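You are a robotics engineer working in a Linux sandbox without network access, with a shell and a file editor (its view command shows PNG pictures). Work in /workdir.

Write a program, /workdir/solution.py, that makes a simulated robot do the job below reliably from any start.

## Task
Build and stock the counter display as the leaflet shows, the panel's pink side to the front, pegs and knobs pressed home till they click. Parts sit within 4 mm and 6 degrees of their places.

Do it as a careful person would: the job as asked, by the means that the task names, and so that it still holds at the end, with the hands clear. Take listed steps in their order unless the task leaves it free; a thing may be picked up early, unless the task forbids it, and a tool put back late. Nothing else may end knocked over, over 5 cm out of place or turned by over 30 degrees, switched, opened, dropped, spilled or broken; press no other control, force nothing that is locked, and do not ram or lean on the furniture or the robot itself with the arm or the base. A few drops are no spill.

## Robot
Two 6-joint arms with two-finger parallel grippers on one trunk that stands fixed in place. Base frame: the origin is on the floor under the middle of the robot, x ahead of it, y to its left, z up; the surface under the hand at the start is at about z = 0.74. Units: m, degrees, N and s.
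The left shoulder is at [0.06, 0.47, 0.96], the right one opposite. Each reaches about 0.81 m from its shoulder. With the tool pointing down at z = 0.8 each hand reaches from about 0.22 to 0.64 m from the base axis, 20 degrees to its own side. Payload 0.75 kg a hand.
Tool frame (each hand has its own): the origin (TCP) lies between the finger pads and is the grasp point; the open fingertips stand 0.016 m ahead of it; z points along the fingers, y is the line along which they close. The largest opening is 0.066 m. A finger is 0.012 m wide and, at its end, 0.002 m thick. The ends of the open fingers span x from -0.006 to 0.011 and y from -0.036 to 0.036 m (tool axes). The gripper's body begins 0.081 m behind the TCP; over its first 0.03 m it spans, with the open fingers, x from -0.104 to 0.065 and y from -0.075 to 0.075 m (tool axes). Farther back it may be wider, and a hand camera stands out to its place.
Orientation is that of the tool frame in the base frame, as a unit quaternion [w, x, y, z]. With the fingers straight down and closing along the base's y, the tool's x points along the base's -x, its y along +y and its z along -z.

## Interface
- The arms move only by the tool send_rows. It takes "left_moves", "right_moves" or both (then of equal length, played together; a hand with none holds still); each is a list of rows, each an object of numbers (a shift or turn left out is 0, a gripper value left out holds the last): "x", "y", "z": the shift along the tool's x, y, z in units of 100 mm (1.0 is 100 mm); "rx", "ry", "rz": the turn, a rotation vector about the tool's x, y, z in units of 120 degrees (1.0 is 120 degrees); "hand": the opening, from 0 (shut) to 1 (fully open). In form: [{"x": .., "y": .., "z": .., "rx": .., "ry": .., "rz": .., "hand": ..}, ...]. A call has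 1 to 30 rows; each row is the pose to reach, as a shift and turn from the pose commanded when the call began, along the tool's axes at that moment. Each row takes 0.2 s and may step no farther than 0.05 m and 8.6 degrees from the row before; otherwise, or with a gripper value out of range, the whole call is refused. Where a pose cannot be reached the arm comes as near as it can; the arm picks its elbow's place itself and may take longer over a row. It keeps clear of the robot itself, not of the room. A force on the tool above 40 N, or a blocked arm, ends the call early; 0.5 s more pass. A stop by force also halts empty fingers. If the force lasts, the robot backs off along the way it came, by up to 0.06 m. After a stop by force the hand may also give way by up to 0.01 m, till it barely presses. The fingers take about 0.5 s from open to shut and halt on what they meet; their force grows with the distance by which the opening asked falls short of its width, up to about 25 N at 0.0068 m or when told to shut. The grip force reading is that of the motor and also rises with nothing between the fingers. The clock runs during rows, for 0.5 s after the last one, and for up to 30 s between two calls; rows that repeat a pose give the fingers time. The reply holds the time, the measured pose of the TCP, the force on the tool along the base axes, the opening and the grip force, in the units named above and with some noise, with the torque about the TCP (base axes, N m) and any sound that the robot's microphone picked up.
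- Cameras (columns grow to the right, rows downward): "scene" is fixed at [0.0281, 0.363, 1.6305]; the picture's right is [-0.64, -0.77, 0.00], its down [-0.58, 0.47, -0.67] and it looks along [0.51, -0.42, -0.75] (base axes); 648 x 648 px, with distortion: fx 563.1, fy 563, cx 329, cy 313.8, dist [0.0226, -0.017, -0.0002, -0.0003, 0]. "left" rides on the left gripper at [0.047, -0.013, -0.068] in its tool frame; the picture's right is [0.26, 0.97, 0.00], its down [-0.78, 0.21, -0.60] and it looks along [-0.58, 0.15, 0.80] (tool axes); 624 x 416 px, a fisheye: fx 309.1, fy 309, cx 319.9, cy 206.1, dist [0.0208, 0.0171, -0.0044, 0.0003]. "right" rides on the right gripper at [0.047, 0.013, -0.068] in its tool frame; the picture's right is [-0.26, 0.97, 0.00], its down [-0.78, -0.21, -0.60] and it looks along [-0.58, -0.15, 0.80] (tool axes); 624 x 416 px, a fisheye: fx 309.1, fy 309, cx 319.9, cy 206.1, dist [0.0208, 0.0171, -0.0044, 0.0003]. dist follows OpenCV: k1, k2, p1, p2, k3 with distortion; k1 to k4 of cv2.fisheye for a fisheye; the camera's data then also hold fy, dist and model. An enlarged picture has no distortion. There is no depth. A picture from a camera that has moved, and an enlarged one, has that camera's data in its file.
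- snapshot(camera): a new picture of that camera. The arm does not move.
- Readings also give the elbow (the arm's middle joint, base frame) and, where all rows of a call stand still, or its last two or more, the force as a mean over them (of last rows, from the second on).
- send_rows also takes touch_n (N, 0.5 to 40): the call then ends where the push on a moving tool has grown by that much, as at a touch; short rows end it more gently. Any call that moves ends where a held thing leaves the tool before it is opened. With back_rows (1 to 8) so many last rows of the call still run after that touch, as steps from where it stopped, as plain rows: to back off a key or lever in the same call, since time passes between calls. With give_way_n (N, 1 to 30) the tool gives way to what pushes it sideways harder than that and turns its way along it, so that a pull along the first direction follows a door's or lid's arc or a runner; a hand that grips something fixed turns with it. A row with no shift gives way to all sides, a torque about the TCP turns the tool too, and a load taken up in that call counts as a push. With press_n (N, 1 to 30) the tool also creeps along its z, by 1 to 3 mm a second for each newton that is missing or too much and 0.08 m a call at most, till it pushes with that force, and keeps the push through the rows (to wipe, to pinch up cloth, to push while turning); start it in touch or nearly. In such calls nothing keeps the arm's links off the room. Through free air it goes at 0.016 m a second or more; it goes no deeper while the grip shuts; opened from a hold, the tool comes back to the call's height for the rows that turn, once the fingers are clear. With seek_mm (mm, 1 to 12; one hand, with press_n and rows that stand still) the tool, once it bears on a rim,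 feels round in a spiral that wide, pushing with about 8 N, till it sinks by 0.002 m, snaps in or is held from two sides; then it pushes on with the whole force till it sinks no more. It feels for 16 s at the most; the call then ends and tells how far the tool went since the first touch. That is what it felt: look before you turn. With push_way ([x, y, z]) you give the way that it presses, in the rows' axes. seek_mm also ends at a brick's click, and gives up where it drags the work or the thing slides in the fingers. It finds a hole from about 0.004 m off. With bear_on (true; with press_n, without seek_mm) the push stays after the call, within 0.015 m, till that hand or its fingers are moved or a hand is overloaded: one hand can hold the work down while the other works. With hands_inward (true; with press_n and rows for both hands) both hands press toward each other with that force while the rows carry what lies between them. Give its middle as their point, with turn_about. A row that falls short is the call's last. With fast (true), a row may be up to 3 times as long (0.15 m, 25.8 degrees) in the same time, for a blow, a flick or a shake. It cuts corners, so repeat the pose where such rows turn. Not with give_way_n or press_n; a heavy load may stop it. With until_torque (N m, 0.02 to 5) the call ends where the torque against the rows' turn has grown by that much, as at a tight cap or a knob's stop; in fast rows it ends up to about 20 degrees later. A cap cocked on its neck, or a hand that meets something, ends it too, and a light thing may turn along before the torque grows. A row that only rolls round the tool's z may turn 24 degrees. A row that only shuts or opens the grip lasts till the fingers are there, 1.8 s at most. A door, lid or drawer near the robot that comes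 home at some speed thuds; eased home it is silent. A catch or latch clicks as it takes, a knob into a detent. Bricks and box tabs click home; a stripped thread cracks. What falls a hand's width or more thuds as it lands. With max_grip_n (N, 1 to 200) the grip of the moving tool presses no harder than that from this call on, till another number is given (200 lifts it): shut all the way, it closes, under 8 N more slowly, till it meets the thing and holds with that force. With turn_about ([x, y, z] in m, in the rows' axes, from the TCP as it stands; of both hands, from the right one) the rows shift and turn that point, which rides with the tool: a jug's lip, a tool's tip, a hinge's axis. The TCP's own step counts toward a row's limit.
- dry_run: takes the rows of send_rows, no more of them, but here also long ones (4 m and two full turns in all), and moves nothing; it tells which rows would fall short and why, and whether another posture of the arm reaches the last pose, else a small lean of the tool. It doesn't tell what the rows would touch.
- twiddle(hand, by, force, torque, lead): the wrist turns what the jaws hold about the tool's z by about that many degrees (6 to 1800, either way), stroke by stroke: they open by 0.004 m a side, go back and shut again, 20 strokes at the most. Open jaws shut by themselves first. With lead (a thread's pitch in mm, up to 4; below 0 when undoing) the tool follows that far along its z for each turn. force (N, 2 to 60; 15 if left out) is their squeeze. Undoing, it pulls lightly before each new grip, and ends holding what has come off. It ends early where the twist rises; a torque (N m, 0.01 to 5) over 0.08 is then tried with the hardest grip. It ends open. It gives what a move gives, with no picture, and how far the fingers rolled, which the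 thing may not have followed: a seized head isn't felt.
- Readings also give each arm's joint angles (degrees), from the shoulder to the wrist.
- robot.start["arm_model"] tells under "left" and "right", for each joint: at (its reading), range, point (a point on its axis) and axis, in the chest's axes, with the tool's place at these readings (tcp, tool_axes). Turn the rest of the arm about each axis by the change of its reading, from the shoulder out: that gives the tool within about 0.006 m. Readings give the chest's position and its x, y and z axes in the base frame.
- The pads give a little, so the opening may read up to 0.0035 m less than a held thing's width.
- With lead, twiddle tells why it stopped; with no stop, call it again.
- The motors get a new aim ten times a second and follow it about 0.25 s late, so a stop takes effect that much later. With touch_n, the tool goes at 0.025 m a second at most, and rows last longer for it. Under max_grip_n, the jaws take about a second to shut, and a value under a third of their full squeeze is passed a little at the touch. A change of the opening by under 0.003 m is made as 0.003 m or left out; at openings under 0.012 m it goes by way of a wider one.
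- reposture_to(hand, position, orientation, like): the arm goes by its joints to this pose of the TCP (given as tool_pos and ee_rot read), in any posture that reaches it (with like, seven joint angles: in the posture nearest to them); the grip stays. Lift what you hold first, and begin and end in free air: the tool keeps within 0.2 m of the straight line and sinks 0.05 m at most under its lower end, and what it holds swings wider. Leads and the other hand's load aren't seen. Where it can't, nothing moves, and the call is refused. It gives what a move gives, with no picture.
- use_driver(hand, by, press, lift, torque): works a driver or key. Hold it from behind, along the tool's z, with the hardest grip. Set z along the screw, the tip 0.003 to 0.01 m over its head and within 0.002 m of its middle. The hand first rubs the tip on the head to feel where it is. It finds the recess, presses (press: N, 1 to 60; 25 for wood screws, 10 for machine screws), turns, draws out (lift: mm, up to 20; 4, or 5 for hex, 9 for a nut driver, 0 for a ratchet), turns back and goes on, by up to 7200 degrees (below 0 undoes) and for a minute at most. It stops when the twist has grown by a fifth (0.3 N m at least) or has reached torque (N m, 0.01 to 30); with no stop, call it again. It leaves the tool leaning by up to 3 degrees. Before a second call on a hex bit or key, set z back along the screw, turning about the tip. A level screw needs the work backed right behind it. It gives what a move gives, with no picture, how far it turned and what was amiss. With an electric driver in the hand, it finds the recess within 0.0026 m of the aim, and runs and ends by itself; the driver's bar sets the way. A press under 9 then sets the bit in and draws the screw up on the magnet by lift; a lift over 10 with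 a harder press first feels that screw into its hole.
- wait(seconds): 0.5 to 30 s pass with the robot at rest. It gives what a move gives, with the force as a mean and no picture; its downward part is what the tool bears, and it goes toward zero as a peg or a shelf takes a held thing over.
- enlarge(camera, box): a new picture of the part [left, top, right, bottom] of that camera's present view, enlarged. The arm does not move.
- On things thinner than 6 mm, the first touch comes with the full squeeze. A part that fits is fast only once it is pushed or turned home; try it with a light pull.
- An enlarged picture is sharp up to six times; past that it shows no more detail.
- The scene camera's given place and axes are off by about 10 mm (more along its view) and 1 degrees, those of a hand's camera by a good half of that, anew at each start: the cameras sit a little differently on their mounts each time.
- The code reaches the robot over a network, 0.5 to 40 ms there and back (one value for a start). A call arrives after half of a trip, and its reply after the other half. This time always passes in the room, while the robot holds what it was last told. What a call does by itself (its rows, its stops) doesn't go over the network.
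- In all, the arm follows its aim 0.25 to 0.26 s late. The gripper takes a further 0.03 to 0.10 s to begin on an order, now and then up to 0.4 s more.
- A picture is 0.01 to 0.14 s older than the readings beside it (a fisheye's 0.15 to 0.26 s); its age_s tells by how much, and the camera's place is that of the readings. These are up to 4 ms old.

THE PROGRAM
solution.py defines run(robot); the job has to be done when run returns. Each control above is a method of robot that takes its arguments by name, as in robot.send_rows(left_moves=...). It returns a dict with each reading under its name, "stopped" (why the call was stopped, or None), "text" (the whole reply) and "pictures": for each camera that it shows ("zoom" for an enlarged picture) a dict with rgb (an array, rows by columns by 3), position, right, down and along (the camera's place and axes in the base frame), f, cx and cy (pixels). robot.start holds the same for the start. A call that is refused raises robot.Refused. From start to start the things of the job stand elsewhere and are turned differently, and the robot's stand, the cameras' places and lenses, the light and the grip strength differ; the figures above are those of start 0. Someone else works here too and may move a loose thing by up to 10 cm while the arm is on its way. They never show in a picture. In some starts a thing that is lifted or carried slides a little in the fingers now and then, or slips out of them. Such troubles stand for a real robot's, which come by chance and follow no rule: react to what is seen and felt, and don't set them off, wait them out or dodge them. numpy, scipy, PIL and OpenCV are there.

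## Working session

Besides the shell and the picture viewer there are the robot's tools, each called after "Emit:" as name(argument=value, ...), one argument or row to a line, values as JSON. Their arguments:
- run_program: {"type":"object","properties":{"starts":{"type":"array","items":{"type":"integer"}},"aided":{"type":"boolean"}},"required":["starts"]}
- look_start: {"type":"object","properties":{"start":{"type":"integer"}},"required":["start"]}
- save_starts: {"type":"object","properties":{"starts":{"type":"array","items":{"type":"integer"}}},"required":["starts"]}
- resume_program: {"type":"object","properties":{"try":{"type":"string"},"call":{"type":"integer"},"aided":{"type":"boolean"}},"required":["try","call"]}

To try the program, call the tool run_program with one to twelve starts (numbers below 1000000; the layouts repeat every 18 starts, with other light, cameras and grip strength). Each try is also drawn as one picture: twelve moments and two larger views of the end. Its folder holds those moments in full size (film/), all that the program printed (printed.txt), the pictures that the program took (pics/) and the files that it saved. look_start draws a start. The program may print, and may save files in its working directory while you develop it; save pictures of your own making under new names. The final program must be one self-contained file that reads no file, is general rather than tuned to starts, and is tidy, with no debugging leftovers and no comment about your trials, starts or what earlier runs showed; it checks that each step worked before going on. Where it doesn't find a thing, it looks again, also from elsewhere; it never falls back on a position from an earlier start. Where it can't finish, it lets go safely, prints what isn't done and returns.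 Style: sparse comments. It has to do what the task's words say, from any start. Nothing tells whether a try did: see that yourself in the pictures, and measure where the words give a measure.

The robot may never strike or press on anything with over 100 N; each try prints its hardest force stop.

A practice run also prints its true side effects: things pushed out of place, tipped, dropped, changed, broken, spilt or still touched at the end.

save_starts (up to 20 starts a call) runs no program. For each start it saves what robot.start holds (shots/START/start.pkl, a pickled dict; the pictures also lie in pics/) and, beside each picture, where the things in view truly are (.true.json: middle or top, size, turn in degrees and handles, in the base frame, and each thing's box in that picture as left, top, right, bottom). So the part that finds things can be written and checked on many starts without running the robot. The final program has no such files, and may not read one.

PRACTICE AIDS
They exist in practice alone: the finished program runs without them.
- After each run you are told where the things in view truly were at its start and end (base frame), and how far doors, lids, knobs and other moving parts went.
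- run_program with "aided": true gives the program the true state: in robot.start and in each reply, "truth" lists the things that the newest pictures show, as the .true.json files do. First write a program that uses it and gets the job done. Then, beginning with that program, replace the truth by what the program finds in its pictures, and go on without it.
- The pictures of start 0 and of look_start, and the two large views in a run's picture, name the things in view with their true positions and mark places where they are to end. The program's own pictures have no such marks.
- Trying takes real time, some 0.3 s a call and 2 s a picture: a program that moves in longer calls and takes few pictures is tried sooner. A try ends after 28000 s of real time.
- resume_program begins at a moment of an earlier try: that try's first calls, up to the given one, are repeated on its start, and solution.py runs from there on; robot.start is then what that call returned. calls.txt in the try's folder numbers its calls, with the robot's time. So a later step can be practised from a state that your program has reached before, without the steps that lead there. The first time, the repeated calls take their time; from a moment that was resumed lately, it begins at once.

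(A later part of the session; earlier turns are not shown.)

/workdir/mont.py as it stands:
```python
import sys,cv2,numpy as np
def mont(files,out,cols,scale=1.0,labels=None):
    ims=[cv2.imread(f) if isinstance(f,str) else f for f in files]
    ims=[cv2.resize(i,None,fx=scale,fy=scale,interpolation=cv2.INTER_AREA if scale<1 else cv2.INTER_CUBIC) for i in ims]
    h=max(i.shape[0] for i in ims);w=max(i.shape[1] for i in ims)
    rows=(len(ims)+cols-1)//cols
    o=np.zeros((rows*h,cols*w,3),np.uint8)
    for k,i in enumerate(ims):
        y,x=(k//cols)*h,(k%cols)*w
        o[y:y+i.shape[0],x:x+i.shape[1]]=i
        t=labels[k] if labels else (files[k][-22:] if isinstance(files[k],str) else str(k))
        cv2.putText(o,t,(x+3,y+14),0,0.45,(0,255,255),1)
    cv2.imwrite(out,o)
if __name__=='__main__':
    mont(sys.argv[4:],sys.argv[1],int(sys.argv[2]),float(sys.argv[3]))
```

Emit:
run_program(
  starts=[18,19,21,22,27,29,32,34],
)

```text
start 18: the program ran to its end; ended at 218 s after 90 calls; force stops 0; side effects: none; picture: runs/066_start18/film.png
truly, at the start (base frame, m): display base middle [0.605, -0.134, 0.757], turned -91.0 degrees; grooved post middle [0.555, 0.28, 0.854], turned -180.0 degrees; grooved post middle [0.555, 0.21, 0.854], turned -180.0 degrees; pink peg panel middle [0.746, 0.2, 0.81], turned -90.0 degrees; header sign middle [0.695, 0.2, 0.769], turned -90.0 degrees; red hair tie card middle [0.625, -0.442, 0.784], turned -90.0 degrees; yellow hair tie card middle [0.565, -0.358, 0.784], turned -90.0 degrees; blue hair tie card middle [0.625, -0.358, 0.784], turned -90.0 degrees; purple hair tie card middle [0.565, -0.442, 0.784], turned -90.0 degrees; black elastics tub middle [0.466, 0.053, 0.761], turned 86.0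 degrees; orange elastics tub middle [0.322, -0.303, 0.761], turned 94.0 degrees; green elastics tub middle [0.43, -0.168, 0.761], turned 79.0 degrees; pink post knob middle [0.505, 0.294, 0.752], turned -87.0 degrees; pink post knob middle [0.532, 0.142, 0.754], turned 82.0 degrees; display peg middle [0.466, -0.331, 0.761], turned -90.0 degrees; display peg middle [0.466, -0.377, 0.761], turned -90.0 degrees
truly, at the end (base frame, m): display base middle [0.605, -0.134, 0.757], turned -91.0 degrees; grooved post middle [0.555, 0.28, 0.854], turned -180.0 degrees; grooved post middle [0.555, 0.21, 0.854], turned -180.0 degrees; pink peg panel middle [0.746, 0.2, 0.81], turned -90.0 degrees; header sign middle [0.695, 0.2, 0.769], turned -90.0 degrees; red hair tie card middle [0.625, -0.442, 0.784], turned -90.0 degrees; yellow hair tie card middle [0.565, -0.358, 0.784], turned -90.0 degrees; blue hair tie card middle [0.625, -0.358, 0.784], turned -90.0 degrees; purple hair tie card middle [0.565, -0.442, 0.784], turned -90.0 degrees; black elastics tub middle [0.43, 0.241, 0.766], turned 26.0 degrees; orange elastics tub middle [0.322, -0.303, 0.761], turned 94.0 degrees; green elastics tub middle [0.263, -0.359, 0.761], turned 139.0 degrees; pink post knob middle [0.506, 0.294, 0.752], turned -88.0 degrees; pink post knob middle [0.614, 0.082, 0.752], turned 134.0 degrees; display peg middle [0.466, -0.331, 0.761], turned -90.0 degrees; display peg middle [0.466, -0.377, 0.761], turned -90.0 degrees
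FAILED placingthebase lib.Trouble: the fingers missed the knob
False

start 19: the program ran to its end; ended at 1189 s after 735 calls; force stops 2, the hardest at 40 N; side effects: none; picture: runs/066_start19/film.png
truly, at the start (base frame, m): display base middle [0.576, -0.11, 0.757], turned -88.0 degrees; grooved post middle [0.555, 0.28, 0.854], turned -180.0 degrees; grooved post middle [0.555, 0.21, 0.854], turned -180.0 degrees; pink peg panel middle [0.746, 0.2, 0.81], turned -90.0 degrees; header sign middle [0.695, 0.2, 0.769], turned -90.0 degrees; red hair tie card middle [0.625, -0.442, 0.784], turned -90.0 degrees; yellow hair tie card middle [0.565, -0.358, 0.784], turned -90.0 degrees; blue hair tie card middle [0.625, -0.358, 0.784], turned -90.0 degrees; purple hair tie card middle [0.565, -0.442, 0.784], turned -90.0 degrees; black elastics tub middle [0.281, -0.274, 0.761], turned -179.0 degrees; orange elastics tub middle [0.363, -0.17, 0.761], turned -69.0 degrees; green elastics tub middle [0.403, -0.005, 0.761], turned -31.0 degrees; pink post knob middle [0.474, 0.348, 0.754], turned -40.0 degrees; pink post knob middle [0.522, 0.101, 0.752], turned 23.0 degrees; display peg middle [0.466, -0.331, 0.761], turned -90.0 degrees; display peg middle [0.466, -0.377, 0.761], turned -90.0 degrees
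truly, at the end (base frame, m): display base middle [0.355, -0.01, 0.757], turned -90.0 degrees; grooved post middle [0.402, 0.133, 0.859], turned -90.0 degrees; grooved post middle [0.403, -0.152, 0.858], turned 90.0 degrees; pink peg panel middle [0.402, -0.008, 0.84], turned -90.0 degrees; header sign middle [0.695, 0.2, 0.769], turned -90.0 degrees; red hair tie card middle [0.374, 0.085, 0.858], turned -89.0 degrees; yellow hair tie card middle [0.377, 0.022, 0.857], turned -88.0 degrees; blue hair tie card middle [0.377, -0.04, 0.857], turned -88.0 degrees; purple hair tie card middle [0.373, -0.102, 0.857], turned -89.0 degrees; black elastics tub middle [0.281, -0.274, 0.761], turned -179.0 degrees; orange elastics tub middle [0.277, -0.364, 0.761], turned -69.0 degrees; green elastics tub middle [0.279, -0.483, 0.761], turned -8.0 degrees; pink post knob middle [0.474, 0.348, 0.754], turned -40.0 degrees; pink post knob middle [0.363, 0.235, 0.752], turned 83.0 degrees; display peg middle [0.377, 0.085, 0.888], turned -89.0 degrees; display peg middle [0.377, 0.023, 0.887], turned -89.0 degrees
FAILED purplecard lib.NoHold: no way to hold the purple card
False

start 21: the program ran to its end; ended at 100 s after 48 calls; force stops 0; side effects: none; picture: runs/066_start21/film.png
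truly, at the start (base frame, m): display base middle [0.566, -0.106, 0.757], turned -87.0 degrees; grooved post middle [0.555, 0.28, 0.854], turned -180.0 degrees; grooved post middle [0.555, 0.21, 0.854], turned -180.0 degrees; pink peg panel middle [0.746, 0.2, 0.81], turned -90.0 degrees; header sign middle [0.695, 0.2, 0.769], turned -90.0 degrees; red hair tie card middle [0.625, -0.442, 0.784], turned -90.0 degrees; yellow hair tie card middle [0.565, -0.358, 0.784], turned -90.0 degrees; blue hair tie card middle [0.625, -0.358, 0.784], turned -90.0 degrees; purple hair tie card middle [0.565, -0.442, 0.784], turned -90.0 degrees; black elastics tub middle [0.41, -0.153, 0.761], turned 78.0 degrees; orange elastics tub middle [0.589, 0.129, 0.761], turned -105.0 degrees; green elastics tub middle [0.328, -0.154, 0.761], turned -139.0 degrees; pink post knob middle [0.46, 0.248, 0.76], turned -90.0 degrees; pink post knob middle [0.361, 0.002, 0.752], turned 44.0 degrees; display peg middle [0.466, -0.331, 0.761], turned -90.0 degrees; display peg middle [0.466, -0.377, 0.761], turned -90.0 degrees
truly, at the end (base frame, m): display base middle [0.566, -0.106, 0.757], turned -87.0 degrees; grooved post middle [0.555, 0.28, 0.854], turned -180.0 degrees; grooved post middle [0.555, 0.21, 0.854], turned -180.0 degrees; pink peg panel middle [0.746, 0.2, 0.81], turned -90.0 degrees; header sign middle [0.695, 0.2, 0.769], turned -90.0 degrees; red hair tie card middle [0.625, -0.442, 0.784], turned -90.0 degrees; yellow hair tie card middle [0.565, -0.358, 0.784], turned -90.0 degrees; blue hair tie card middle [0.625, -0.358, 0.784], turned -90.0 degrees; purple hair tie card middle [0.565, -0.442, 0.784], turned -90.0 degrees; black elastics tub middle [0.41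, -0.153, 0.761], turned 78.0 degrees; orange elastics tub middle [0.589, 0.129, 0.761], turned -105.0 degrees; green elastics tub middle [0.328, -0.154, 0.761], turned -139.0 degrees; pink post knob middle [0.46, 0.248, 0.76], turned -90.0 degrees; pink post knob middle [0.361, 0.002, 0.752], turned 44.0 degrees; display peg middle [0.466, -0.331, 0.761], turned -90.0 degrees; display peg middle [0.466, -0.377, 0.761], turned -90.0 degrees
FAILED findingtheparts AttributeError: 'Shot' object has no attribute 'place'
False

start 22: the program ran to its end; ended at 546 s after 320 calls; force stops 3, the hardest at 40 N; side effects: none; picture: runs/066_start22/film.png
truly, at the start (base frame, m): display base middle [0.416, -0.096, 0.757], turned 19.0 degrees; grooved post middle [0.555, 0.28, 0.854], turned -180.0 degrees; grooved post middle [0.555, 0.21, 0.854], turned -180.0 degrees; pink peg panel middle [0.746, 0.2, 0.81], turned -90.0 degrees; header sign middle [0.695, 0.2, 0.769], turned -90.0 degrees; red hair tie card middle [0.625, -0.442, 0.784], turned -90.0 degrees; yellow hair tie card middle [0.565, -0.358, 0.784], turned -90.0 degrees; blue hair tie card middle [0.625, -0.358, 0.784], turned -90.0 degrees; purple hair tie card middle [0.565, -0.442, 0.784], turned -90.0 degrees; black elastics tub middle [0.659, -0.135, 0.761], turned -161.0 degrees; orange elastics tub middle [0.388, 0.1, 0.761], turned 110.0 degrees; green elastics tub middle [0.541, 0.079, 0.761], turned -23.0 degrees; pink post knob middle [0.479, 0.28, 0.756], turned -3.0 degrees; pink post knob middle [0.45, 0.068, 0.752], turned -13.0 degrees; display peg middle [0.466, -0.331, 0.761], turned -90.0 degrees; display peg middle [0.466, -0.377, 0.761], turned -90.0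 degrees
truly, at the end (base frame, m): display base middle [0.36, -0.01, 0.757], turned -88.0 degrees; grooved post middle [0.404, 0.133, 0.858], turned -88.0 degrees; grooved post middle [0.413, -0.15, 0.858], turned 92.0 degrees; pink peg panel middle [0.408, -0.007, 0.84], turned -88.0 degrees; header sign middle [0.695, 0.2, 0.769], turned -90.0 degrees; red hair tie card middle [0.625, -0.442, 0.784], turned -90.0 degrees; yellow hair tie card middle [0.565, -0.358, 0.784], turned -90.0 degrees; blue hair tie card middle [0.625, -0.358, 0.784], turned -90.0 degrees; purple hair tie card middle [0.565, -0.442, 0.784], turned -90.0 degrees; black elastics tub middle [0.28, -0.383, 0.761], turned -102.0 degrees; orange elastics tub middle [0.362, 0.237, 0.761], turned 50.0 degrees; green elastics tub middle [0.465, 0.359, 0.761], turned -83.0 degrees; pink post knob middle [0.479, 0.28, 0.756], turned -3.0 degrees; pink post knob middle [0.302, 0.299, 0.752], turned 18.0 degrees; display peg middle [0.38, 0.085, 0.888], turned -88.0 degrees; display peg middle [0.466, -0.377, 0.761], turned -90.0 degrees
FAILED peg1 lib.NoHold: no way to hold the peg
False

start 27: the program ran to its end; ended at 1223 s after 742 calls; force stops 1, the hardest at 41 N; side effects: none; picture: runs/066_start27/film.png
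truly, at the start (base frame, m): display base middle [0.64, -0.129, 0.757], turned 98.0 degrees; grooved post middle [0.555, 0.28, 0.854], turned -180.0 degrees; grooved post middle [0.555, 0.21, 0.854], turned -180.0 degrees; pink peg panel middle [0.746, 0.2, 0.81], turned -90.0 degrees; header sign middle [0.695, 0.2, 0.769], turned -90.0 degrees; red hair tie card middle [0.625, -0.442, 0.784], turned -90.0 degrees; yellow hair tie card middle [0.565, -0.358, 0.784], turned -90.0 degrees; blue hair tie card middle [0.625, -0.358, 0.784], turned -90.0 degrees; purple hair tie card middle [0.565, -0.442, 0.784], turned -90.0 degrees; black elastics tub middle [0.516, 0.097, 0.761], turned -58.0 degrees; orange elastics tub middle [0.503, -0.26, 0.761], turned -177.0 degrees; green elastics tub middle [0.375, -0.324, 0.761], turned 89.0 degrees; pink post knob middle [0.402, 0.293, 0.752], turned 83.0 degrees; pink post knob middle [0.458, 0.104, 0.752], turned -138.0 degrees; display peg middle [0.466, -0.331, 0.761], turned -90.0 degrees; display peg middle [0.466, -0.377, 0.761], turned -90.0 degrees
truly, at the end (base frame, m): display base middle [0.366, -0.013, 0.757], turned -87.0 degrees; grooved post middle [0.406, 0.132, 0.859], turned -87.0 degrees; grooved post middle [0.421, -0.152, 0.858], turned 93.0 degrees; pink peg panel middle [0.413, -0.009, 0.84], turned -87.0 degrees; header sign middle [0.695, 0.2, 0.769], turned -90.0 degrees; red hair tie card middle [0.382, 0.083, 0.857], turned -85.0 degrees; yellow hair tie card middle [0.565, -0.358, 0.784], turned -90.0 degrees; blue hair tie card middle [0.625, -0.358, 0.784], turned -90.0 degrees; purple hair tie card middle [0.565, -0.442, 0.784], turned -90.0 degrees; black elastics tub middle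 [0.343, 0.236, 0.761], turned -118.0 degrees; orange elastics tub middle [0.365, -0.424, 0.761], turned 153.0 degrees; green elastics tub middle [0.375, -0.324, 0.761], turned 89.0 degrees; pink post knob middle [0.402, 0.293, 0.752], turned 83.0 degrees; display peg middle [0.383, 0.083, 0.888], turned -86.0 degrees; display peg middle [0.387, 0.021, 0.888], turned -86.0 degrees; display peg middle [0.39, -0.041, 0.888], turned -87.0 degrees
FAILED yellowcard lib.Lost: the yellow card is not where it was
False

start 29: the program ran to its end; ended at 412 s after 258 calls; force stops 3, the hardest at 40 N; side effects: show panel is still touched; picture: runs/066_start29/film.png
truly, at the start (base frame, m): display base middle [0.354, -0.033, 0.757], turned -180.0 degrees; grooved post middle [0.555, 0.28, 0.854], turned -180.0 degrees; grooved post middle [0.555, 0.21, 0.854], turned -180.0 degrees; pink peg panel middle [0.746, 0.2, 0.81], turned -90.0 degrees; header sign middle [0.695, 0.2, 0.769], turned -90.0 degrees; red hair tie card middle [0.625, -0.442, 0.784], turned -90.0 degrees; yellow hair tie card middle [0.565, -0.358, 0.784], turned -90.0 degrees; blue hair tie card middle [0.625, -0.358, 0.784], turned -90.0 degrees; purple hair tie card middle [0.565, -0.442, 0.784], turned -90.0 degrees; black elastics tub middle [0.362, 0.131, 0.761], turned 100.0 degrees; orange elastics tub middle [0.392, -0.16, 0.761], turned 13.0 degrees; green elastics tub middle [0.615, 0.18, 0.761], turned 121.0 degrees; pink post knob middle [0.504, 0.343, 0.754], turned 42.0 degrees; pink post knob middle [0.464, 0.235, 0.76], turned 71.0 degrees; display peg middle [0.466, -0.331, 0.761], turned -90.0 degrees; display peg middle [0.466, -0.377, 0.761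], turned -90.0 degrees
truly, at the end (base frame, m): display base middle [0.369, -0.008, 0.757], turned -90.0 degrees; grooved post middle [0.418, 0.134, 0.858], turned -91.0 degrees; grooved post middle [0.416, -0.15, 0.858], turned 90.0 degrees; pink peg panel middle [0.736, 0.204, 0.843], turned -83.0 degrees; header sign middle [0.695, 0.2, 0.769], turned -90.0 degrees; red hair tie card middle [0.625, -0.442, 0.784], turned -90.0 degrees; yellow hair tie card middle [0.565, -0.358, 0.784], turned -90.0 degrees; blue hair tie card middle [0.625, -0.358, 0.784], turned -90.0 degrees; purple hair tie card middle [0.565, -0.442, 0.784], turned -90.0 degrees; black elastics tub middle [0.361, 0.238, 0.761], turned 102.0 degrees; orange elastics tub middle [0.268, -0.34, 0.761], turned -48.0 degrees; green elastics tub middle [0.615, 0.18, 0.761], turned 121.0 degrees; pink post knob middle [0.504, 0.343, 0.754], turned 42.0 degrees; pink post knob middle [0.464, 0.235, 0.76], turned 71.0 degrees; display peg middle [0.466, -0.331, 0.761], turned -90.0 degrees; display peg middle [0.466, -0.377, 0.761], turned -90.0 degrees
FAILED panel lib.Trouble: the left arm was stopped on its way
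False

start 32: the program ran to its end; ended at 916 s after 536 calls; force stops 3, the hardest at 40 N; side effects: none; picture: runs/066_start32/film.png
truly, at the start (base frame, m): display base middle [0.579, -0.111, 0.757], turned -82.0 degrees; grooved post middle [0.555, 0.28, 0.854], turned -180.0 degrees; grooved post middle [0.555, 0.21, 0.854], turned -180.0 degrees; pink peg panel middle [0.746, 0.2, 0.81], turned -90.0 degrees; header sign middle [0.695, 0.2, 0.769], turned -90.0 degrees; red hair tie card middle [0.625, -0.442, 0.784], turned -90.0 degrees; yellow hair tie card middle [0.565, -0.358, 0.784], turned -90.0 degrees; blue hair tie card middle [0.625, -0.358, 0.784], turned -90.0 degrees; purple hair tie card middle [0.565, -0.442, 0.784], turned -90.0 degrees; black elastics tub middle [0.321, -0.28, 0.761], turned 92.0 degrees; orange elastics tub middle [0.714, -0.351, 0.761], turned -6.0 degrees; green elastics tub middle [0.338, 0.09, 0.761], turned 44.0 degrees; pink post knob middle [0.466, 0.296, 0.755], turned -70.0 degrees; pink post knob middle [0.589, 0.118, 0.752], turned 162.0 degrees; display peg middle [0.466, -0.331, 0.761], turned -90.0 degrees; display peg middle [0.466, -0.377, 0.761], turned -90.0 degrees
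truly, at the end (base frame, m): display base middle [0.358, -0.011, 0.757], turned -88.0 degrees; grooved post middle [0.401, 0.133, 0.859], turned -88.0 degrees; grooved post middle [0.411, -0.151, 0.858], turned 92.0 degrees; pink peg panel middle [0.406, -0.007, 0.84], turned -88.0 degrees; header sign middle [0.695, 0.2, 0.769], turned -90.0 degrees; red hair tie card middle [0.375, 0.085, 0.858], turned -87.0 degrees; yellow hair tie card middle [0.565, -0.358, 0.784], turned -90.0 degrees; blue hair tie card middle [0.625, -0.358, 0.784], turned -90.0 degrees; purple hair tie card middle [0.565, -0.442, 0.784], turned -90.0 degrees; black elastics tub middle [0.28, -0.318, 0.761], turned 123.0 degrees; orange elastics tub middle [0.714, -0.351, 0.761], turned -6.0 degrees; green elastics tub middle [0.336, 0.241, 0.761], turned -16.0 degrees; pink post knob middle [0.466, 0.296, 0.755], turned -70.0 degrees; pink post knob middle [0.439, 0.363, 0.752], turned -169.0 degrees; display peg middle [0.377, 0.085, 0.888], turned -88.0 degrees; display peg middle [0.38, 0.023, 0.888], turned -88.0 degrees
FAILED yellowcard lib.Lost: the yellow card is not where it was
False

start 34: the program ran to its end; ended at 1130 s after 704 calls; force stops 3, the hardest at 40 N; side effects: none; picture: runs/066_start34/film.png
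truly, at the start (base frame, m): display base middle [0.557, -0.015, 0.757], turned -89.0 degrees; grooved post middle [0.555, 0.33, 0.854], turned -180.0 degrees; grooved post middle [0.555, 0.26, 0.854], turned -180.0 degrees; pink peg panel middle [0.746, 0.25, 0.81], turned -90.0 degrees; header sign middle [0.695, 0.25, 0.769], turned -90.0 degrees; red hair tie card middle [0.625, -0.392, 0.784], turned -90.0 degrees; yellow hair tie card middle [0.565, -0.308, 0.784], turned -90.0 degrees; blue hair tie card middle [0.625, -0.308, 0.784], turned -90.0 degrees; purple hair tie card middle [0.565, -0.392, 0.784], turned -90.0 degrees; black elastics tub middle [0.428, 0.07, 0.761], turned -54.0 degrees; orange elastics tub middle [0.351, 0.0, 0.761], turned 4.0 degrees; green elastics tub middle [0.345, -0.297, 0.761], turned -43.0 degrees; pink post knob middle [0.446, 0.381, 0.752], turned -178.0 degrees; pink post knob middle [0.456, 0.18, 0.752], turned -132.0 degrees; display peg middle [0.466, -0.281, 0.761], turned -90.0 degrees; display peg middle [0.466, -0.327, 0.761], turned -90.0 degrees
truly, at the end (base frame, m): display base middle [0.357, -0.011, 0.757], turned -92.0 degrees; grooved post middle [0.41, 0.129, 0.858], turned -92.0 degrees; grooved post middle [0.4, -0.155, 0.858], turned 88.0 degrees; pink peg panel middle [0.405, -0.011, 0.84], turned -92.0 degrees; header sign middle [0.695, 0.25, 0.769], turned -90.0 degrees; red hair tie card middle [0.625, -0.392, 0.784], turned -90.0 degrees; yellow hair tie card middle [0.565, -0.308, 0.784], turned -90.0 degrees; blue hair tie card middle [0.625, -0.308, 0.784], turned -90.0 degrees; purple hair tie card middle [0.565, -0.392, 0.784], turned -90.0 degrees; black elastics tub middle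 [0.377, 0.258, 0.761], turned -114.0 degrees; orange elastics tub middle [0.258, -0.302, 0.761], turned -57.0 degrees; green elastics tub middle [0.345, -0.297, 0.761], turned -43.0 degrees; pink post knob middle [0.446, 0.381, 0.752], turned -178.0 degrees; pink post knob middle [0.3, 0.279, 0.752], turned 168.0 degrees; display peg middle [0.384, 0.083, 0.888], turned -92.0 degrees; display peg middle [0.381, 0.021, 0.888], turned -92.0 degrees
FAILED peg4 lib.NoHold: no way to hold the peg
False
```

```bash
cd /workdir; ./st 066
```

```text
== runs/066_start18 False | STEP placingthebase t=48.1 01:50:11 calls 90
   placingthebase: the knob is not where it was
   placingthebase: the fingers missed the knob
   placingthebase: the fingers missed the knob
   placingthebase: lib.Trouble: the fingers missed the knob
== runs/066_start19 False | STEP purplecard t=1044.9 02:07:37 calls 734
   panel: the left arm was stopped on its way
   peg2: the peg does not click
   peg2: the peg does not click
   purplecard: the purple card is not where it was
   purplecard: no way to hold the purple card
   purplecard: no way to hold the purple card
   purplecard: lib.NoHold: no way to hold the purple card
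   REFUSED reposture_to it found no way there; nothing moved
#166 {'left': 1} [0.728, 0.2155, 0.8978] F[3.3, 1.1, 1.9] w0.0078 g33.5 stops so far: 1, the hardest at 40 N stopped in row 1 (left hand): the force on the tool passed its limit at 40 N 
#173 {'left': 20} [0.7046, 0.207, 0.9402] F[-28.7, 7.8, -3.3] w0.0043 g32.9 stops so far: 2, the hardest at 40 N stopped in row 3 (left hand): the force on the tool passed its limit at 40 N 
the left arm was stopped on its way
== runs/066_start21 False | STEP findingtheparts t=0.0 01:49:00 calls 48
   findingtheparts: AttributeError: 'Shot' object has no attribute 'place'
== runs/066_start22 False | STEP peg1 t=428.0 01:55:35 calls 320
   peg1: the peg is not where it was
   peg1: no way to hold the peg
   peg1: no way to hold the peg
   peg1: lib.NoHold: no way to hold the peg
#208 {'left': 1} [0.7299, 0.2019, 0.8865] F[-31.6, 8.0, -0.5] w0.009 g28.1 stops so far: 1, the hardest at 40 N stopped in row 1 (left hand): the force on the tool passed its limit at 40 N 
#211 {'left': 1} [0.7273, 0.2045, 0.8854] F[-33.5, 7.5, -1.8] w0.0085 g27.4 stops so far: 2, the hardest at 40 N stopped in row 1 (left hand): the force on the tool passed its limit at 40 N 
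#213 {'left': 1} [0.7287, 0.2034, 0.8899] F[-34.3, 7.4, -0.9] w0.0087 g28.7 stops so far: 3, the hardest at 40 N stopped in row 1 (left hand): the force on the tool passed its limit at 40 N 
== runs/066_start27 False | STEP yellowcard t=1057.2 02:06:55 calls 742
   redcard: the red card is not where it was
   redcard: the red card is not where it was
   yellowcard: the yellow card is not where it was
   yellowcard: the yellow card is not where it was
   yellowcard: the yellow card is not where it was
   yellowcard: lib.Lost: the yellow card is not where it was
#67 {'left': 8} [0.2658, 0.2556, 0.7744] F[0.4, -0.7, 6.3] w0.0257 g32.2 stops so far: 1, the hardest at 41 N stopped in row 6 (left hand): the force on the tool passed its limit at 41 N 
== runs/066_start29 False | STEP panel t=304.4 01:53:50 calls 258
   panel: the panel did not come up
   panel: the panel is not where it was
   panel: the left arm was stopped on its way
   panel: lib.Trouble: the left arm was stopped on its way
#203 {'left': 1} [0.7287, 0.2007, 0.874] F[23.1, -6.2, 1.2] w0.0117 g15.9 stops so far: 1, the hardest at 40 N stopped in row 1 (left hand): the force on the tool passed its limit at 40 N 
#206 {'left': 1} [0.728, 0.2049, 0.8786] F[-8.1, 1.9, 0.2] w0.0111 g14.0 stops so far: 2, the hardest at 40 N stopped in row 1 (left hand): the force on the tool passed its limit at 40 N 
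#258 {'left': 23} [0.7051, 0.2081, 0.9076] F[1.4, 0.1, -1.3] w0.0044 g22.7 stops so far: 3, the hardest at 40 N stopped in row 3 (left hand): the force on the tool passed its limit at 40 N 
the left arm was stopped on its way
    raise Trouble(f"the {arm.side} arm was stopped on its way")
== runs/066_start32 False | STEP yellowcard t=755.9 02:01:54 calls 536
   yellowcard: the yellow card is not where it was
   yellowcard: the yellow card is not where it was
   yellowcard: the yellow card is not where it was
   yellowcard: lib.Lost: the yellow card is not where it was
#165 {'left': 1} [0.7312, 0.1919, 0.8728] F[-4.7, 2.2, -0.6] w0.0112 g32.8 stops so far: 1, the hardest at 40 N stopped in row 1 (left hand): the force on the tool passed its limit at 40 N 
#169 {'left': 1} [0.7275, 0.192, 0.8745] F[-5.9, 1.7, -0.7] w0.0102 g32.8 stops so far: 2, the hardest at 40 N stopped in row 1 (left hand): the force on the tool passed its limit at 40 N 
#172 {'left': 1} [0.7201, 0.1946, 0.8793] F[-6.7, 3.3, 2.2] w0.0087 g32.8 stops so far: 3, the hardest at 40 N stopped in row 1 (left hand): the force on the tool passed its limit at 40 N 
== runs/066_start34 False | STEP peg4 t=843.7 02:03:02 calls 704
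   rightpost: the post does not go home
   peg2: the peg does not click
   peg4: the peg is not where it was
   peg4: not found: peg
   peg4: no way to hold the peg
   peg4: lib.NoHold: no way to hold the peg
#258 {'left': 1} [0.7366, 0.2512, 0.8762] F[-19.5, 4.1, -0.1] w0.0103 g26.5 stops so far: 1, the hardest at 40 N stopped in row 1 (left hand): the force on the tool passed its limit at 40 N 
#260 {'left': 1} [0.737, 0.251, 0.8771] F[-17.5, 3.8, 0.2] w0.0101 g26.9 stops so far: 2, the hardest at 40 N stopped in row 1 (left hand): the force on the tool passed its limit at 40 N 
#606 {'left': 1} [0.4131, -0.0552, 0.8855] F[-18.5, 16.8, -1.7] w0.0 g0.0 stops so far: 3, the hardest at 40 N stopped in row 1 (left hand): the force on the tool passed its limit at 40 N 
```

```bash
cd /workdir; for s in 19 22 27 32 34; do echo == $s; ./lg 066_start$s | grep -B2 "> left \(peg\|.* card\)" | grep -v "panel\|^--\|^#" | cut -c1-110 | grep -v "^   see.*peg" ; done | head -60; echo; for s in 27 32; do ./lg 066_start$s | grep -B2 "card is not where" | grep see | cut -c1-100; done
```

```text
== 19
  > left peg (np.float64(0.8710666059552985), np.float64(179.4397208267915)) [0.1 -0.0 0.1][-0.3 0.0 -0.0]
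  > left peg (np.float64(0.9406701888244838), np.float64(216.35414342963128)) [0.0 0.0 -0.4][-0.5 -0.1 -0.0]
  > left peg (np.float64(0.9010498454686168), np.float64(189.22046754840952)) [0.0 -0.0 -0.3][-0.3 0.0 -0.0]
  > left peg (np.float64(0.8588861587578512), np.float64(188.95495492672728)) [0.0 -0.0 -0.1][-0.3 -0.3 -0.0]
   see 0607_122_l red card 0.89 89 [-0.1 -0.4 0.2][1.2 0.4 -0.3]
  > left red card ((0.8939235), (89.39235)) [-0.0 -0.3 0.2][1.2 0.4 -0.3]
   see 0636_130_l yellow card 0.83 243 [0.5 1.5 -0.3][1.1 1.4 -0.8]
  > left yellow card ((0.8313863), (243.59619)) [0.5 1.4 -0.3][1.1 1.4 -0.8]
   see 0663_138_l blue card 0.87 255 [0.1 1.5 -0.2][1.2 -0.6 -0.6]
  > left blue card ((0.87169635), (255.40703)) [0.1 1.4 -0.2][1.2 -0.6 -0.6]
   see 0698_146_l purple card 0.89 269 [0.3 -5.2 -0.2][1.9 0.8 -1.2]
  > left purple card ((0.89008516), (269.6958)) [0.3 -5.0 -0.2][1.8 0.8 -1.2]
   see 0699_147_r purple card 0.77 128 [1.2 -4.3 0.9][-7.9 -1.4 0.5]
  > left purple card ((0.7664671), (128.0)) [1.1 -4.2 0.8][-7.8 -1.4 0.5]
== 22
  > left peg (np.float64(0.5264220481433084), np.float64(126.86771360253734)) [0.3 0.0 -0.5][-0.0 -1.1 -0.0]
  > left peg (np.float64(0.8888888888888888), np.float64(16.0)) [0.0 0.0 -0.1][-0.0 0.0 0.0]
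== 27
  > left peg (np.float64(0.9812480743352144), np.float64(201.15585523871897)) [0.6 0.1 0.1][0.1 0.3 0.0]
  > left peg (np.float64(0.9566280372214949), np.float64(227.6774728587158)) [0.0 -0.0 -0.1][-0.8 0.7 0.0]
  > left peg (np.float64(0.92834393345582), np.float64(187.52547455807564)) [0.0 0.0 -0.1][-0.3 0.1 -0.0]
  > left peg (np.float64(0.8601311190003521), np.float64(191.80923953707853)) [0.1 -0.0 0.0][-0.3 -0.1 0.0]
   see 0668_161_l red card 0.89 245 [0.7 1.2 0.0][0.7 1.8 -0.3]
  > left red card ((0.8852035), (245.20137)) [0.6 1.1 0.0][0.8 1.8 -0.3]
== 32
  > left peg (np.float64(0.8699021828097313), np.float64(185.28916493847277)) [0.5 0.1 -0.2][0.2 0.0 -0.0]
  > left peg (np.float64(0.9360001559174809), np.float64(185.3280308716612)) [0.1 -0.0 -0.1][-0.3 0.0 -0.0]
  > left peg (np.float64(0.9611734092395778), np.float64(203.7687627587905)) [0.0 -0.0 -0.4][-0.5 -0.3 -0.0]
  > left peg (np.float64(0.8811170662627796), np.float64(182.3912327163954)) [0.1 -0.1 -0.0][-0.2 -0.5 0.0]
   see 0464_099_l red card 0.89 141 [-0.6 0.7 -1.0][1.4 -1.4 -0.6]
  > left red card ((0.8942796), (141.29617)) [-0.5 0.7 -1.0][1.4 -1.4 -0.6]
== 34
  > left peg (np.float64(0.890922305252102), np.float64(187.09368410294144)) [0.0 0.0 -0.1][-0.1 -0.2 0.0]
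  > left peg (np.float64(0.9448821893468391), np.float64(166.29926532504368)) [0.0 0.0 -0.4][-0.2 0.1 -0.0]
  > left peg (np.float64(0.9386260699899364), np.float64(188.66384006797722)) [0.0 0.0 -0.1][0.1 -0.2 0.0]
  > left peg (np.float64(0.36522109705884676), np.float64(73.4094405088282)) [-0.0 -0.0 0.0][-0.0 0.0 0.0]
  > left peg (np.float64(0.4408668118612228), np.float64(48.93621611659573)) [-0.0 0.0 -0.0][0.0 -0.0 0.0]

   see 0618_150_r red card 0.39 96 [-0.1 0.4 0.2][0.0 -0.9 -0.0]
   see 0628_151_r red card 0.44 111 [-0.3 -1.0 0.1][4.3 -0.0 0.1]
   see 0670_162_r yellow card 0.48 97 [-0.4 -4.0 0.1][1.5 -0.3 -1.3]
   see 0705_163_r yellow card 0.45 116 [0.2 6.7 -0.1][-2.6 0.5 -6.6]
   see 0742_164_r yellow card 0.49 129 [4.4 3.6 -1.4][-6.7 2.5 -6.7]
   see 0467_100_r yellow card 0.47 120 [-0.2 0.5 0.1][-1.0 2.1 -1.9]
   see 0501_101_r yellow card 0.21 30 [0.3 6.8 -0.2][-0.6 0.0 0.5]
   see 0536_102_r yellow card 0.19 30 [0.7 5.2 -0.2][-0.3 -0.0 0.6]
```

```bash
cd /workdir; f34=$(ls runs/066_start34/ov/*.jpg | tail -2); f22=$(ls runs/066_start22/ov/*.jpg | tail -2 | head -1); python3 mont.py v/a.png 4 0.5 runs/066_start27/ov/0618_150_r.jpg runs/066_start27/ov/0670_162_r.jpg runs/066_start32/ov/0467_100_r.jpg runs/066_start32/ov/0501_101_r.jpg $f22 $f34 runs/066_start19/ov/0698_146_l.jpg; ./l 066_start19 150 | sed -n '/STEP purple/,/left purple/p'
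```

```text
STEP purplecard t=1044.9 02:07:37
GRASP purple card right [-16.0 0.0 3.0] z [-0.09 0.00 -1.00] x [-1.00 0.00 0.09] 0.05
#664 reposture_to {'hand': 'right'} [0.38, -0.0762, 0.9448] F[2.7, 3.1, -0.1] w0.0122 g0.0 
#665 {'right': 22} [0.5648, -0.4328, 0.8714] F[15.9, 1.3, 0.5] w0.0171 g0.0 
#667 {'right': 6} [0.5661, -0.4313, 0.851] F[-21.6, -1.1, -0.3] w0.0171 g0.1 
#669 {'right': 7} [0.5618, -0.4295, 0.8292] F[4.4, -1.1, 5.8] w0.0171 g0.0 
#670 {'right': 2} [0.5622, -0.4305, 0.8252] F[-7.6, -0.6, 2.4] w0.0171 g0.1 
#671 {'right': 2} [0.5611, -0.4307, 0.8265] F[6.2, 0.3, -6.1] w0.0171 g0.0 
#672 {'right': 2} [0.5631, -0.4301, 0.8298] F[-2.2, 1.5, -8.1] w0.0171 g0.0 
#673 {'right': 2} [0.5649, -0.4301, 0.8313] F[-21.1, -0.8, 0.7] w0.0171 g0.0 
#674 {'right': 2} [0.5614, -0.4312, 0.8265] F[4.1, 1.5, 4.4] w0.0171 g0.1 
  > at purple card [-1.0 -2.2 2.6][0.4 -0.2 0.2] [-4 42 72 -0 71 -91]
#675 {'right': 1} [0.5627, -0.4311, 0.8263] F[14.7, 0.5, 1.5] w0.0017 g32.6 
#676 {'right': 8} [0.562, -0.4319, 0.8617] F[-3.2, -0.3, -9.3] w0.0012 g32.9 
#677 {'left': 30} [0.2771, 0.4185, 1.0642] F[1.9, -0.6, -9.5] w0.0 g23.9 
#678 {'left': 5} [0.274, 0.4424, 1.0716] F[2.9, 0.6, 2.1] w0.0 g23.8 
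#679 {'right': 30} [0.3297, -0.0907, 0.9015] F[-9.7, -13.2, -0.5] w0.0012 g33.2 
#680 {'right': 1} [0.3292, -0.0912, 0.9017] F[-8.1, -11.1, -3.6] w0.0012 g32.8 
#681 {'left': 30} [0.2638, -0.0317, 0.917] F[-3.9, 13.6, 3.2] w0.0 g23.8 
#682 {'left': 1} [0.264, -0.032, 0.9172] F[-0.4, -1.9, -1.0] w0.0 g23.4 
  > regarded purple card aside [-0.0 2.0 1.4] gaps [21.4] sd [0.60 0.66 0.41] tilt [-0.4 2.1 -0.7]
#685 {'right': 5} [0.3374, -0.0918, 0.9004] F[-10.2, -14.8, -2.8] w0.0012 g33.0 
#686 {'right': 4} [0.3435, -0.0907, 0.9009] F[-11.7, -14.9, -2.4] w0.0012 g33.1 
  > seen purple card aside [-0.0 0.1 -0.2] gaps [6.5] sd [0.54 0.59 0.30] tilt [0.0 -0.5 -0.5]
#688 {'right': 3} [0.3457, -0.0898, 0.9006] F[-10.4, -13.5, -0.8] w0.0012 g32.8 
  > eased purple card aside [-0.0 1.1 -0.5] gaps [4.1] sd [0.55 0.60 0.32] tilt [0.0 -0.1 0.1]
#689 {'right': 3} [0.3487, -0.089, 0.9021] F[-10.4, -11.6, -2.2] w0.0012 g33.6 
  > eased purple card aside [-0.0 1.9 1.0] gaps [1.0] sd [0.56 0.60 0.33] tilt [0.2 0.1 0.1]
#690 {'right': 3} [0.3474, -0.0912, 0.9009] F[11.4, 16.3, -2.7] w0.0012 g33.0 
  > eased purple card aside [0.0 -0.2 -0.2] gaps [2.4] sd [0.57 0.61 0.35] tilt [-0.2 0.2 0.2]
#691 {'right': 12} [0.3614, -0.0918, 0.9009] F[-10.8, -14.7, -2.2] w0.0012 g32.7 
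  > pecked purple card aside [0.0 -1.0 -0.2] gaps [-11.6] sd [0.60 0.64 0.41] tilt [-0.3 0.0 0.1]
  > seen purple card aside [0.0 -0.9 -0.4] gaps [-11.5] sd [0.56 0.59 0.28] tilt [-0.3 -0.0 -0.2]
#693 {'right': 8} [0.3775, -0.091, 0.8991] F[-13.8, -14.1, -1.2] w0.0012 g32.7 
  > seen purple card aside [0.0 -1.1 0.3] gaps [-27.6] sd [0.49 0.47 0.23] tilt [0.4 -0.4 -0.3]
#695 {'right': 2} [0.3776, -0.091, 0.8992] F[-2.7, -2.1, -2.3] w0.0012 g32.8 
#696 {'right': 1} [0.3775, -0.0911, 0.8993] F[-1.76, -2.24, -2.72] w0.0122 g0.0 
#697 {'right': 8} [0.3784, -0.0948, 0.9435] F[-2.4, -1.4, -8.4] w0.0122 g0.1 
  > left purple card ((0.89008516), (269.6958)) [0.3 -5.0 -0.2][1.8 0.8 -1.2]
```

View /workdir/v/a.png

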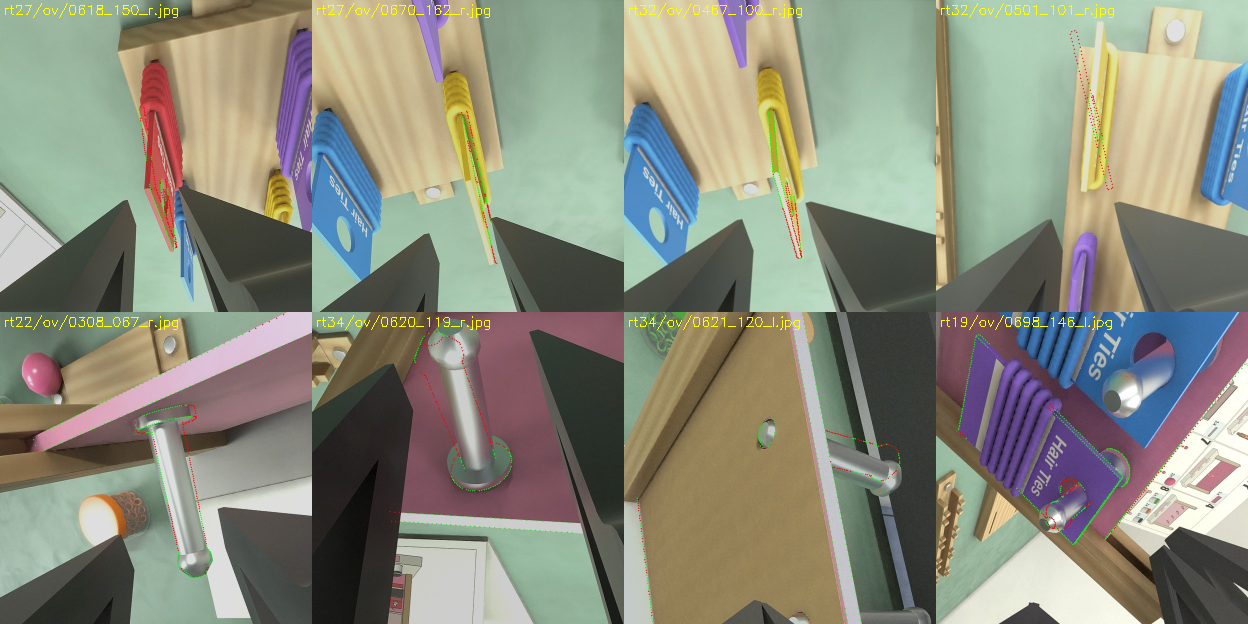

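```bash
cd /workdir; ./lg 066_start34 | sed -n '/STEP peg4/,/left peg/p' | grep "> [ps]\|GRASP\|stopp\|heard\|braced" | cut -c1-150; ./lg 066_start19 | sed -n '/STEP peg2/,/CHECK/p' | grep "> [ps]\|GRASP\|stopp\|heard\|braced\|^the" | cut -c1-130 | awk '!/press/ || NR%2==0' | head -44
```

```text
GRASP peg right [0.0 -3.0 -22.6] z [0.00 -0.97 0.26] x [0.00 -0.26 -0.97] -0.4
  > seen peg aside [0.0 0.6 0.4] gaps [8.0] sd [1.08 0.57 0.27] tilt [-0.9 -0.5 -0.2]
  > pecked peg aside [-0.0 -0.3 0.3] gaps [-3.4] sd [1.09 0.61 0.38] tilt [0.2 0.0 -0.0]
  > seen peg aside [0.0 0.2 0.2] gaps [-3.4] sd [2.33 0.60 0.36] tilt [-0.3 0.4 0.7]
GRASP brace [57.0 4.0 -18.0] [0.70 -0.41 -0.59] -4.28
  > braced [0.4 0.3 -1.2][0.1 0.1 -0.2] [42 64 31 53 81 109]
  > press 2.0 2.0 [0.8 0.2 0.4] [0.0 -0.1 0.0] [-16 -16 0] [28 -22 -4]
  > press 4.5 4.5 [1.0 0.2 0.3] [-0.3 -0.0 -1.1] [5 17 -1] [0 3 -4]
  > press 7.0 7.0 [1.2 0.4 0.9] [-0.2 1.1 4.3] [-14 -9 3] [11 -3 -1]
  > press 9.5 9.5 [1.8 0.3 -0.1] [-1.3 1.5 -2.1] [-12 -3 -3] [31 -21 -0]
#606 {'left': 1} [0.4131, -0.0552, 0.8855] F[-18.5, 16.8, -1.7] w0.0 g0.0  stopped in row 1 (left hand): the force on the tool passed its limit at 40 
  > press 12.0 12.0 [3.8 0.3 -0.9] [-0.0 2.5 -1.1] [-12 -14 2] [-14 13 -1]
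#608 {'left': 1} [0.4101, -0.0551, 0.8861] F[-7.2, 17.6, -2.3] w0.0 g0.1 heard: snap 
  > press 14.5 14.5 [3.1 0.7 -0.5] [-4.0 1.6 -0.4] [-7 1 2] [-9 19 -3]
GRASP peg right [0.0 -3.0 -22.6] z [0.00 -0.97 0.26] x [0.00 -0.26 -0.97] 0.1
  > seen peg aside [0.0 -0.3 -1.8] gaps [6.4] sd [0.29 0.76 0.23] tilt [0.3 0.2 -0.5]
  > pecked peg aside [0.0 -1.6 -1.5] gaps [-4.2] sd [0.36 0.79 0.31] tilt [-0.3 0.2 -0.6]
  > seen peg aside [-0.0 -1.8 -0.8] gaps [-0.3] sd [0.29 0.73 0.27] tilt [-3.9 0.6 -0.7]
  > seen peg aside [0.0 -1.6 -1.1] gaps [7.3] sd [0.21 0.26 0.18] tilt [1.9 -0.4 0.1]
  > pecked peg aside [0.0 -1.3 -0.9] gaps [-3.5] sd [0.34 0.38 0.33] tilt [0.1 -0.0 -0.4]
  > seen peg aside [0.0 -1.4 -0.5] gaps [0.2] sd [0.24 0.44 0.22] tilt [-2.7 0.3 -0.5]
  > seen peg aside [0.0 -1.2 -2.2] gaps [6.0] sd [0.20 0.26 0.18] tilt [1.6 -0.6 -0.0]
  > pecked peg aside [0.0 -1.4 -0.6] gaps [-3.7] sd [0.31 0.35 0.30] tilt [-0.0 -0.1 -0.4]
  > seen peg aside [0.0 -1.4 -0.5] gaps [0.2] sd [0.23 0.42 0.22] tilt [-2.1 0.2 -0.5]
  > seen peg aside [0.0 -0.3 0.1] gaps [6.3] sd [0.22 0.45 0.19] tilt [1.2 -0.3 -0.1]
  > pecked peg aside [-0.0 0.7 0.3] gaps [-3.5] sd [0.35 0.51 0.34] tilt [0.2 0.3 0.1]
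  > seen peg aside [-0.0 0.8 0.1] gaps [-0.5] sd [0.25 0.52 0.23] tilt [-1.4 0.7 0.0]
GRASP brace [-31.0 6.4 -31.0] [0.70 -0.41 -0.59] 0.07
  > braced [-0.5 -0.4 -1.0][0.0 0.0 0.1] [33 47 67 60 74 4]
  > press 2.0 2.0 [-0.0 0.7 0.0] [-0.2 -0.2 0.2] [-16 -22 -2] [21 -11 -5]
  > press 7.0 7.0 [0.1 1.0 -0.0] [-0.1 0.5 0.5] [4 18 -2] [16 -6 -2]
  > press 12.0 12.0 [0.2 1.2 -0.2] [-0.1 1.2 0.6] [-26 -24 -1] [24 -8 -3]
  > press 17.0 17.0 [-0.1 1.7 0.2] [0.0 2.5 3.0] [-4 20 1] [24 -4 -0]
  > press 22.0 22.0 [-0.3 1.2 -0.5] [-0.4 2.5 2.9] [-12 16 -3] [20 0 -2]
the peg does not click
  > seen peg aside [-0.0 -0.3 1.6] gaps [4.6] sd [0.24 0.24 0.18] tilt [0.1 0.3 0.4]
  > pecked peg aside [-0.0 0.8 0.4] gaps [-4.2] sd [0.37 0.37 0.33] tilt [0.0 -0.1 -0.1]
  > seen peg aside [-0.0 1.0 -0.3] gaps [-0.8] sd [0.39 0.44 0.23] tilt [-0.6 0.4 -0.0]
GRASP brace [-31.0 6.4 -31.0] [0.70 -0.41 -0.59] 0.02
  > braced [-0.3 -0.6 -1.7][0.0 -0.2 -0.1] [33 47 66 60 74 4]
  > press 4.5 4.5 [0.3 1.2 0.1] [0.2 0.9 -0.2] [7 22 -1] [12 -5 -3]
  > press 9.5 9.5 [0.3 1.3 0.4] [0.3 2.1 0.1] [-14 -6 -4] [14 -3 -1]
  > press 14.5 14.5 [0.2 2.2 0.2] [-0.0 3.1 0.0] [-27 -21 -1] [12 0 -2]
  > press 19.5 19.5 [0.7 2.8 1.5] [0.4 3.8 0.4] [-17 -1 -5] [20 -2 -2]
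the peg does not click
  > seen peg aside [0.0 1.0 0.4] gaps [8.9] sd [0.27 0.24 0.19] tilt [-1.4 0.4 0.2]
  > pecked peg aside [0.0 -0.0 0.7] gaps [-1.8] sd [0.44 0.42 0.39] tilt [0.1 -0.0 -0.2]
  > seen peg aside [0.1 -0.3 1.0] gaps [3.0] sd [0.37 0.48 0.23] tilt [-3.2 0.7 -0.3]
  > seen peg aside [0.0 -2.4 -0.2] gaps [4.7] sd [0.25 0.28 0.20] tilt [2.1 -1.0 -0.2]
  > pecked peg aside [0.0 -0.3 0.3] gaps [-1.6] sd [0.38 0.39 0.34] tilt [0.0 -0.1 -0.0]
  > seen peg aside [0.0 -0.0 0.2] gaps [0.8] sd [0.35 0.45 0.23] tilt [-2.7 -0.1 -0.2]
GRASP brace [-31.0 6.4 -31.0] [0.70 -0.41 -0.59] 0.0
  > braced [-0.7 -1.6 -2.2][0.3 -0.4 0.2] [33 47 66 61 74 5]
  > press 4.5 4.5 [1.4 -0.3 -0.2] [-0.5 -0.3 0.8] [-7 -2 -2] [2 1 -2]
  > press 9.5 9.5 [3.2 0.2 0.3] [-0.7 0.1 1.3] [-24 -22 -1] [2 4 -3]
#459 {'right': 3} [0.3824, 0.0227, 0.8988] F[-19.6, -11.1, 4.0] w0.0087 g33.0 heard: snap 
```

```bash
cd /workdir; ls runs/066_start34 runs/066_start34/film | tr '\n' ' '; echo; ./lg 066_start29 | sed -n '/STEP panel/,$p' | grep -v "^  File\|^    [a-z~^]\|^#.*[0-9] *$" | sed 's/stopped in row.*/STOP/' | cut -c1-125 | head -50
```

```text
runs/066_start34: calls.txt film film.png findingtheparts.pkl leftpost.pkl log.txt moves.pkl ov panel.pkl peg1.pkl peg2.pkl peg3.pkl pics placingthebase.pkl printed.txt rightpost.pkl solution.py  runs/066_start34/film: 00_0s.png 01_40s.png 02_95s.png 03_136s.png 04_196s.png 05_277s.png 06_347s.png 07_489s.png 08_672s.png 09_833s.png 10_979s.png 11_1130s.png 
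STEP panel t=304.4 01:53:50
GRASP panel left [-2.3 2.2 -9.0] z [0.57 0.48 -0.67] x [-0.76 0.01 -0.64] -10.96
   see 0188_040_l panel 0.98 241 [-0.6 1.0 3.1][-0.1 0.2 -0.3]
   see 0190_041_l panel 0.98 262 [-0.1 -0.2 -0.2][-0.0 0.2 -0.0]
  > at panel [2.4 -1.7 2.0][0.3 0.1 -0.3] [16 65 31 31 45 -83]
  > pull 1.9 0.0 [-0.5 -0.1 0.2] 0.015 [28 -8 -7] 
  > pull 2.7 0.0 [-0.2 -0.5 6.2] 0.0144 [-15 3 -7] 
  > pull 0.9 1.8 [-5.0 1.0 5.7] 0.012 [24 -7 -7] 
  > pull 1.9 1.8 [-5.2 1.4 6.3] 0.012 [37 -10 -6] 
  > pull 2.6 2.0 [-5.3 1.5 6.4] 0.012 [5 -2 -9] 
#203 {'left': 1} [0.7287, 0.2007, 0.874] F[23.1, -6.2, 1.2] w0.0117 g15.9  STOP
  > pull 3.4 2.1 [-5.4 0.2 5.1] 0.0117 [23 -6 1] 
  > pull 4.9 2.1 [-4.7 1.5 7.0] 0.012 [7 -4 -9] 
  > pull 4.9 2.6 [-5.8 2.7 8.1] 0.0116 [-2 -0 -10] 
#206 {'left': 1} [0.728, 0.2049, 0.8786] F[-8.1, 1.9, 0.2] w0.0111 g14.0  STOP
  > pull 5.3 3.5 [-6.2 4.2 10.0] 0.0111 [-8 2 0] 
  > pull 5.3 5.2 [-7.3 9.8 20.6] 0.0085 [-11 2 -8] 
  > pull 3.0 11.0 [-16.7 14.6 24.0] 0.0072 [0 -2 -9] 
  > pull 3.2 11.0 [-16.8 23.4 32.0] 0.0072 [17 -2 -5] 
the panel did not come up
GRASP panel left [-5.6 -1.9 -9.3] z [0.59 0.48 -0.64] x [-0.75 0.03 -0.67] -10.22
   see 0216_042_l panel 0.27 72 [-4.7 4.6 -4.4][5.5 -2.3 9.1]
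the panel is not where it was
GRASP panel left [-3.3 -3.8 -7.9] z [0.51 0.64 -0.57] x [-0.76 0.04 -0.64] -13.08
   see 0227_043_l panel 0.99 263 [-1.2 -0.4 -1.3][-0.2 0.2 -0.6]
   see 0229_044_l panel 0.99 287 [0.1 0.5 1.1][-0.1 0.1 0.0]
  > at panel [-0.2 -0.7 -0.5][0.2 0.1 -0.2] [17 62 35 28 38 -78]
   see 0235_045_l panel 0.98 248 [-0.8 1.1 0.2][0.0 0.3 -0.3]
GRASP panel left [-2.6 3.5 -8.8] z [0.56 0.50 -0.66] x [-0.76 0.00 -0.64] -11.12
   see 0237_046_l panel 0.98 253 [0.5 -0.0 0.3][0.0 0.0 -0.1]
   see 0239_047_l panel 0.96 250 [-0.6 0.4 -0.6][-0.1 0.1 0.1]
  > at panel [-0.7 -0.7 0.0][0.2 -0.1 0.1] [16 62 36 33 41 -85]
  > pull 1.9 0.0 [-1.0 -0.3 1.3] 0.0135 [29 -7 -6] 
  > pull 2.2 0.0 [-1.0 -0.3 2.4] 0.013 [-7 2 -9] 
  > pull 2.6 0.0 [-0.0 0.0 6.0] 0.0116 [36 -10 -6] 
  > pull 1.9 1.6 [-4.1 0.8 6.7] 0.01 [35 -11 -8] 
  > pull 2.4 2.3 [-6.7 1.1 6.2] 0.0096 [0 -1 -9] 
  > pull 3.5 2.3 [-6.6 0.8 7.4] 0.0095 [1 -2 -8] 
  > pull 3.9 2.9 [-6.9 0.9 8.3] 0.0095 [10 -4 -10] 
  > pull 4.3 3.7 [-9.0 1.3 9.5] 0.0091 [3 -3 -10] 
  > pull 4.6 4.8 [-11.2 1.2 10.9] 0.0087 [-1 -2 -11] 
  > pull 4.8 6.1 [-12.5 2.2 18.8] 0.0085 [-6 -1 -8] 
  > pull 3.8 11.0 [-22.9 5.4 21.0] 0.0068 [10 -5 -9] 
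  > pull 4.6 11.0 [-23.3 10.2 26.0] 0.0062 [-3 -1 -10] 
  > pull 5.1 11.0 [-22.9 11.6 27.4] 0.0062 [24 -7 -10] 
  > pull 7.2 11.0 [-21.8 14.3 30.2] 0.0062 [2 -1 -13] 
  > taken panel aside [340.3 226.2 -0.3 381.0 228.8 -0.3] gaps [-160.3 -147.8] sd [8.24 8.00 8.40] tilt [23.6 -0.8 9.0]
#258 {'left': 23} [0.7051, 0.2081, 0.9076] F[1.4, 0.1, -1.3] w0.0044 g22.7  STOP
the left arm was stopped on its way
Traceback (most recent call last):
```

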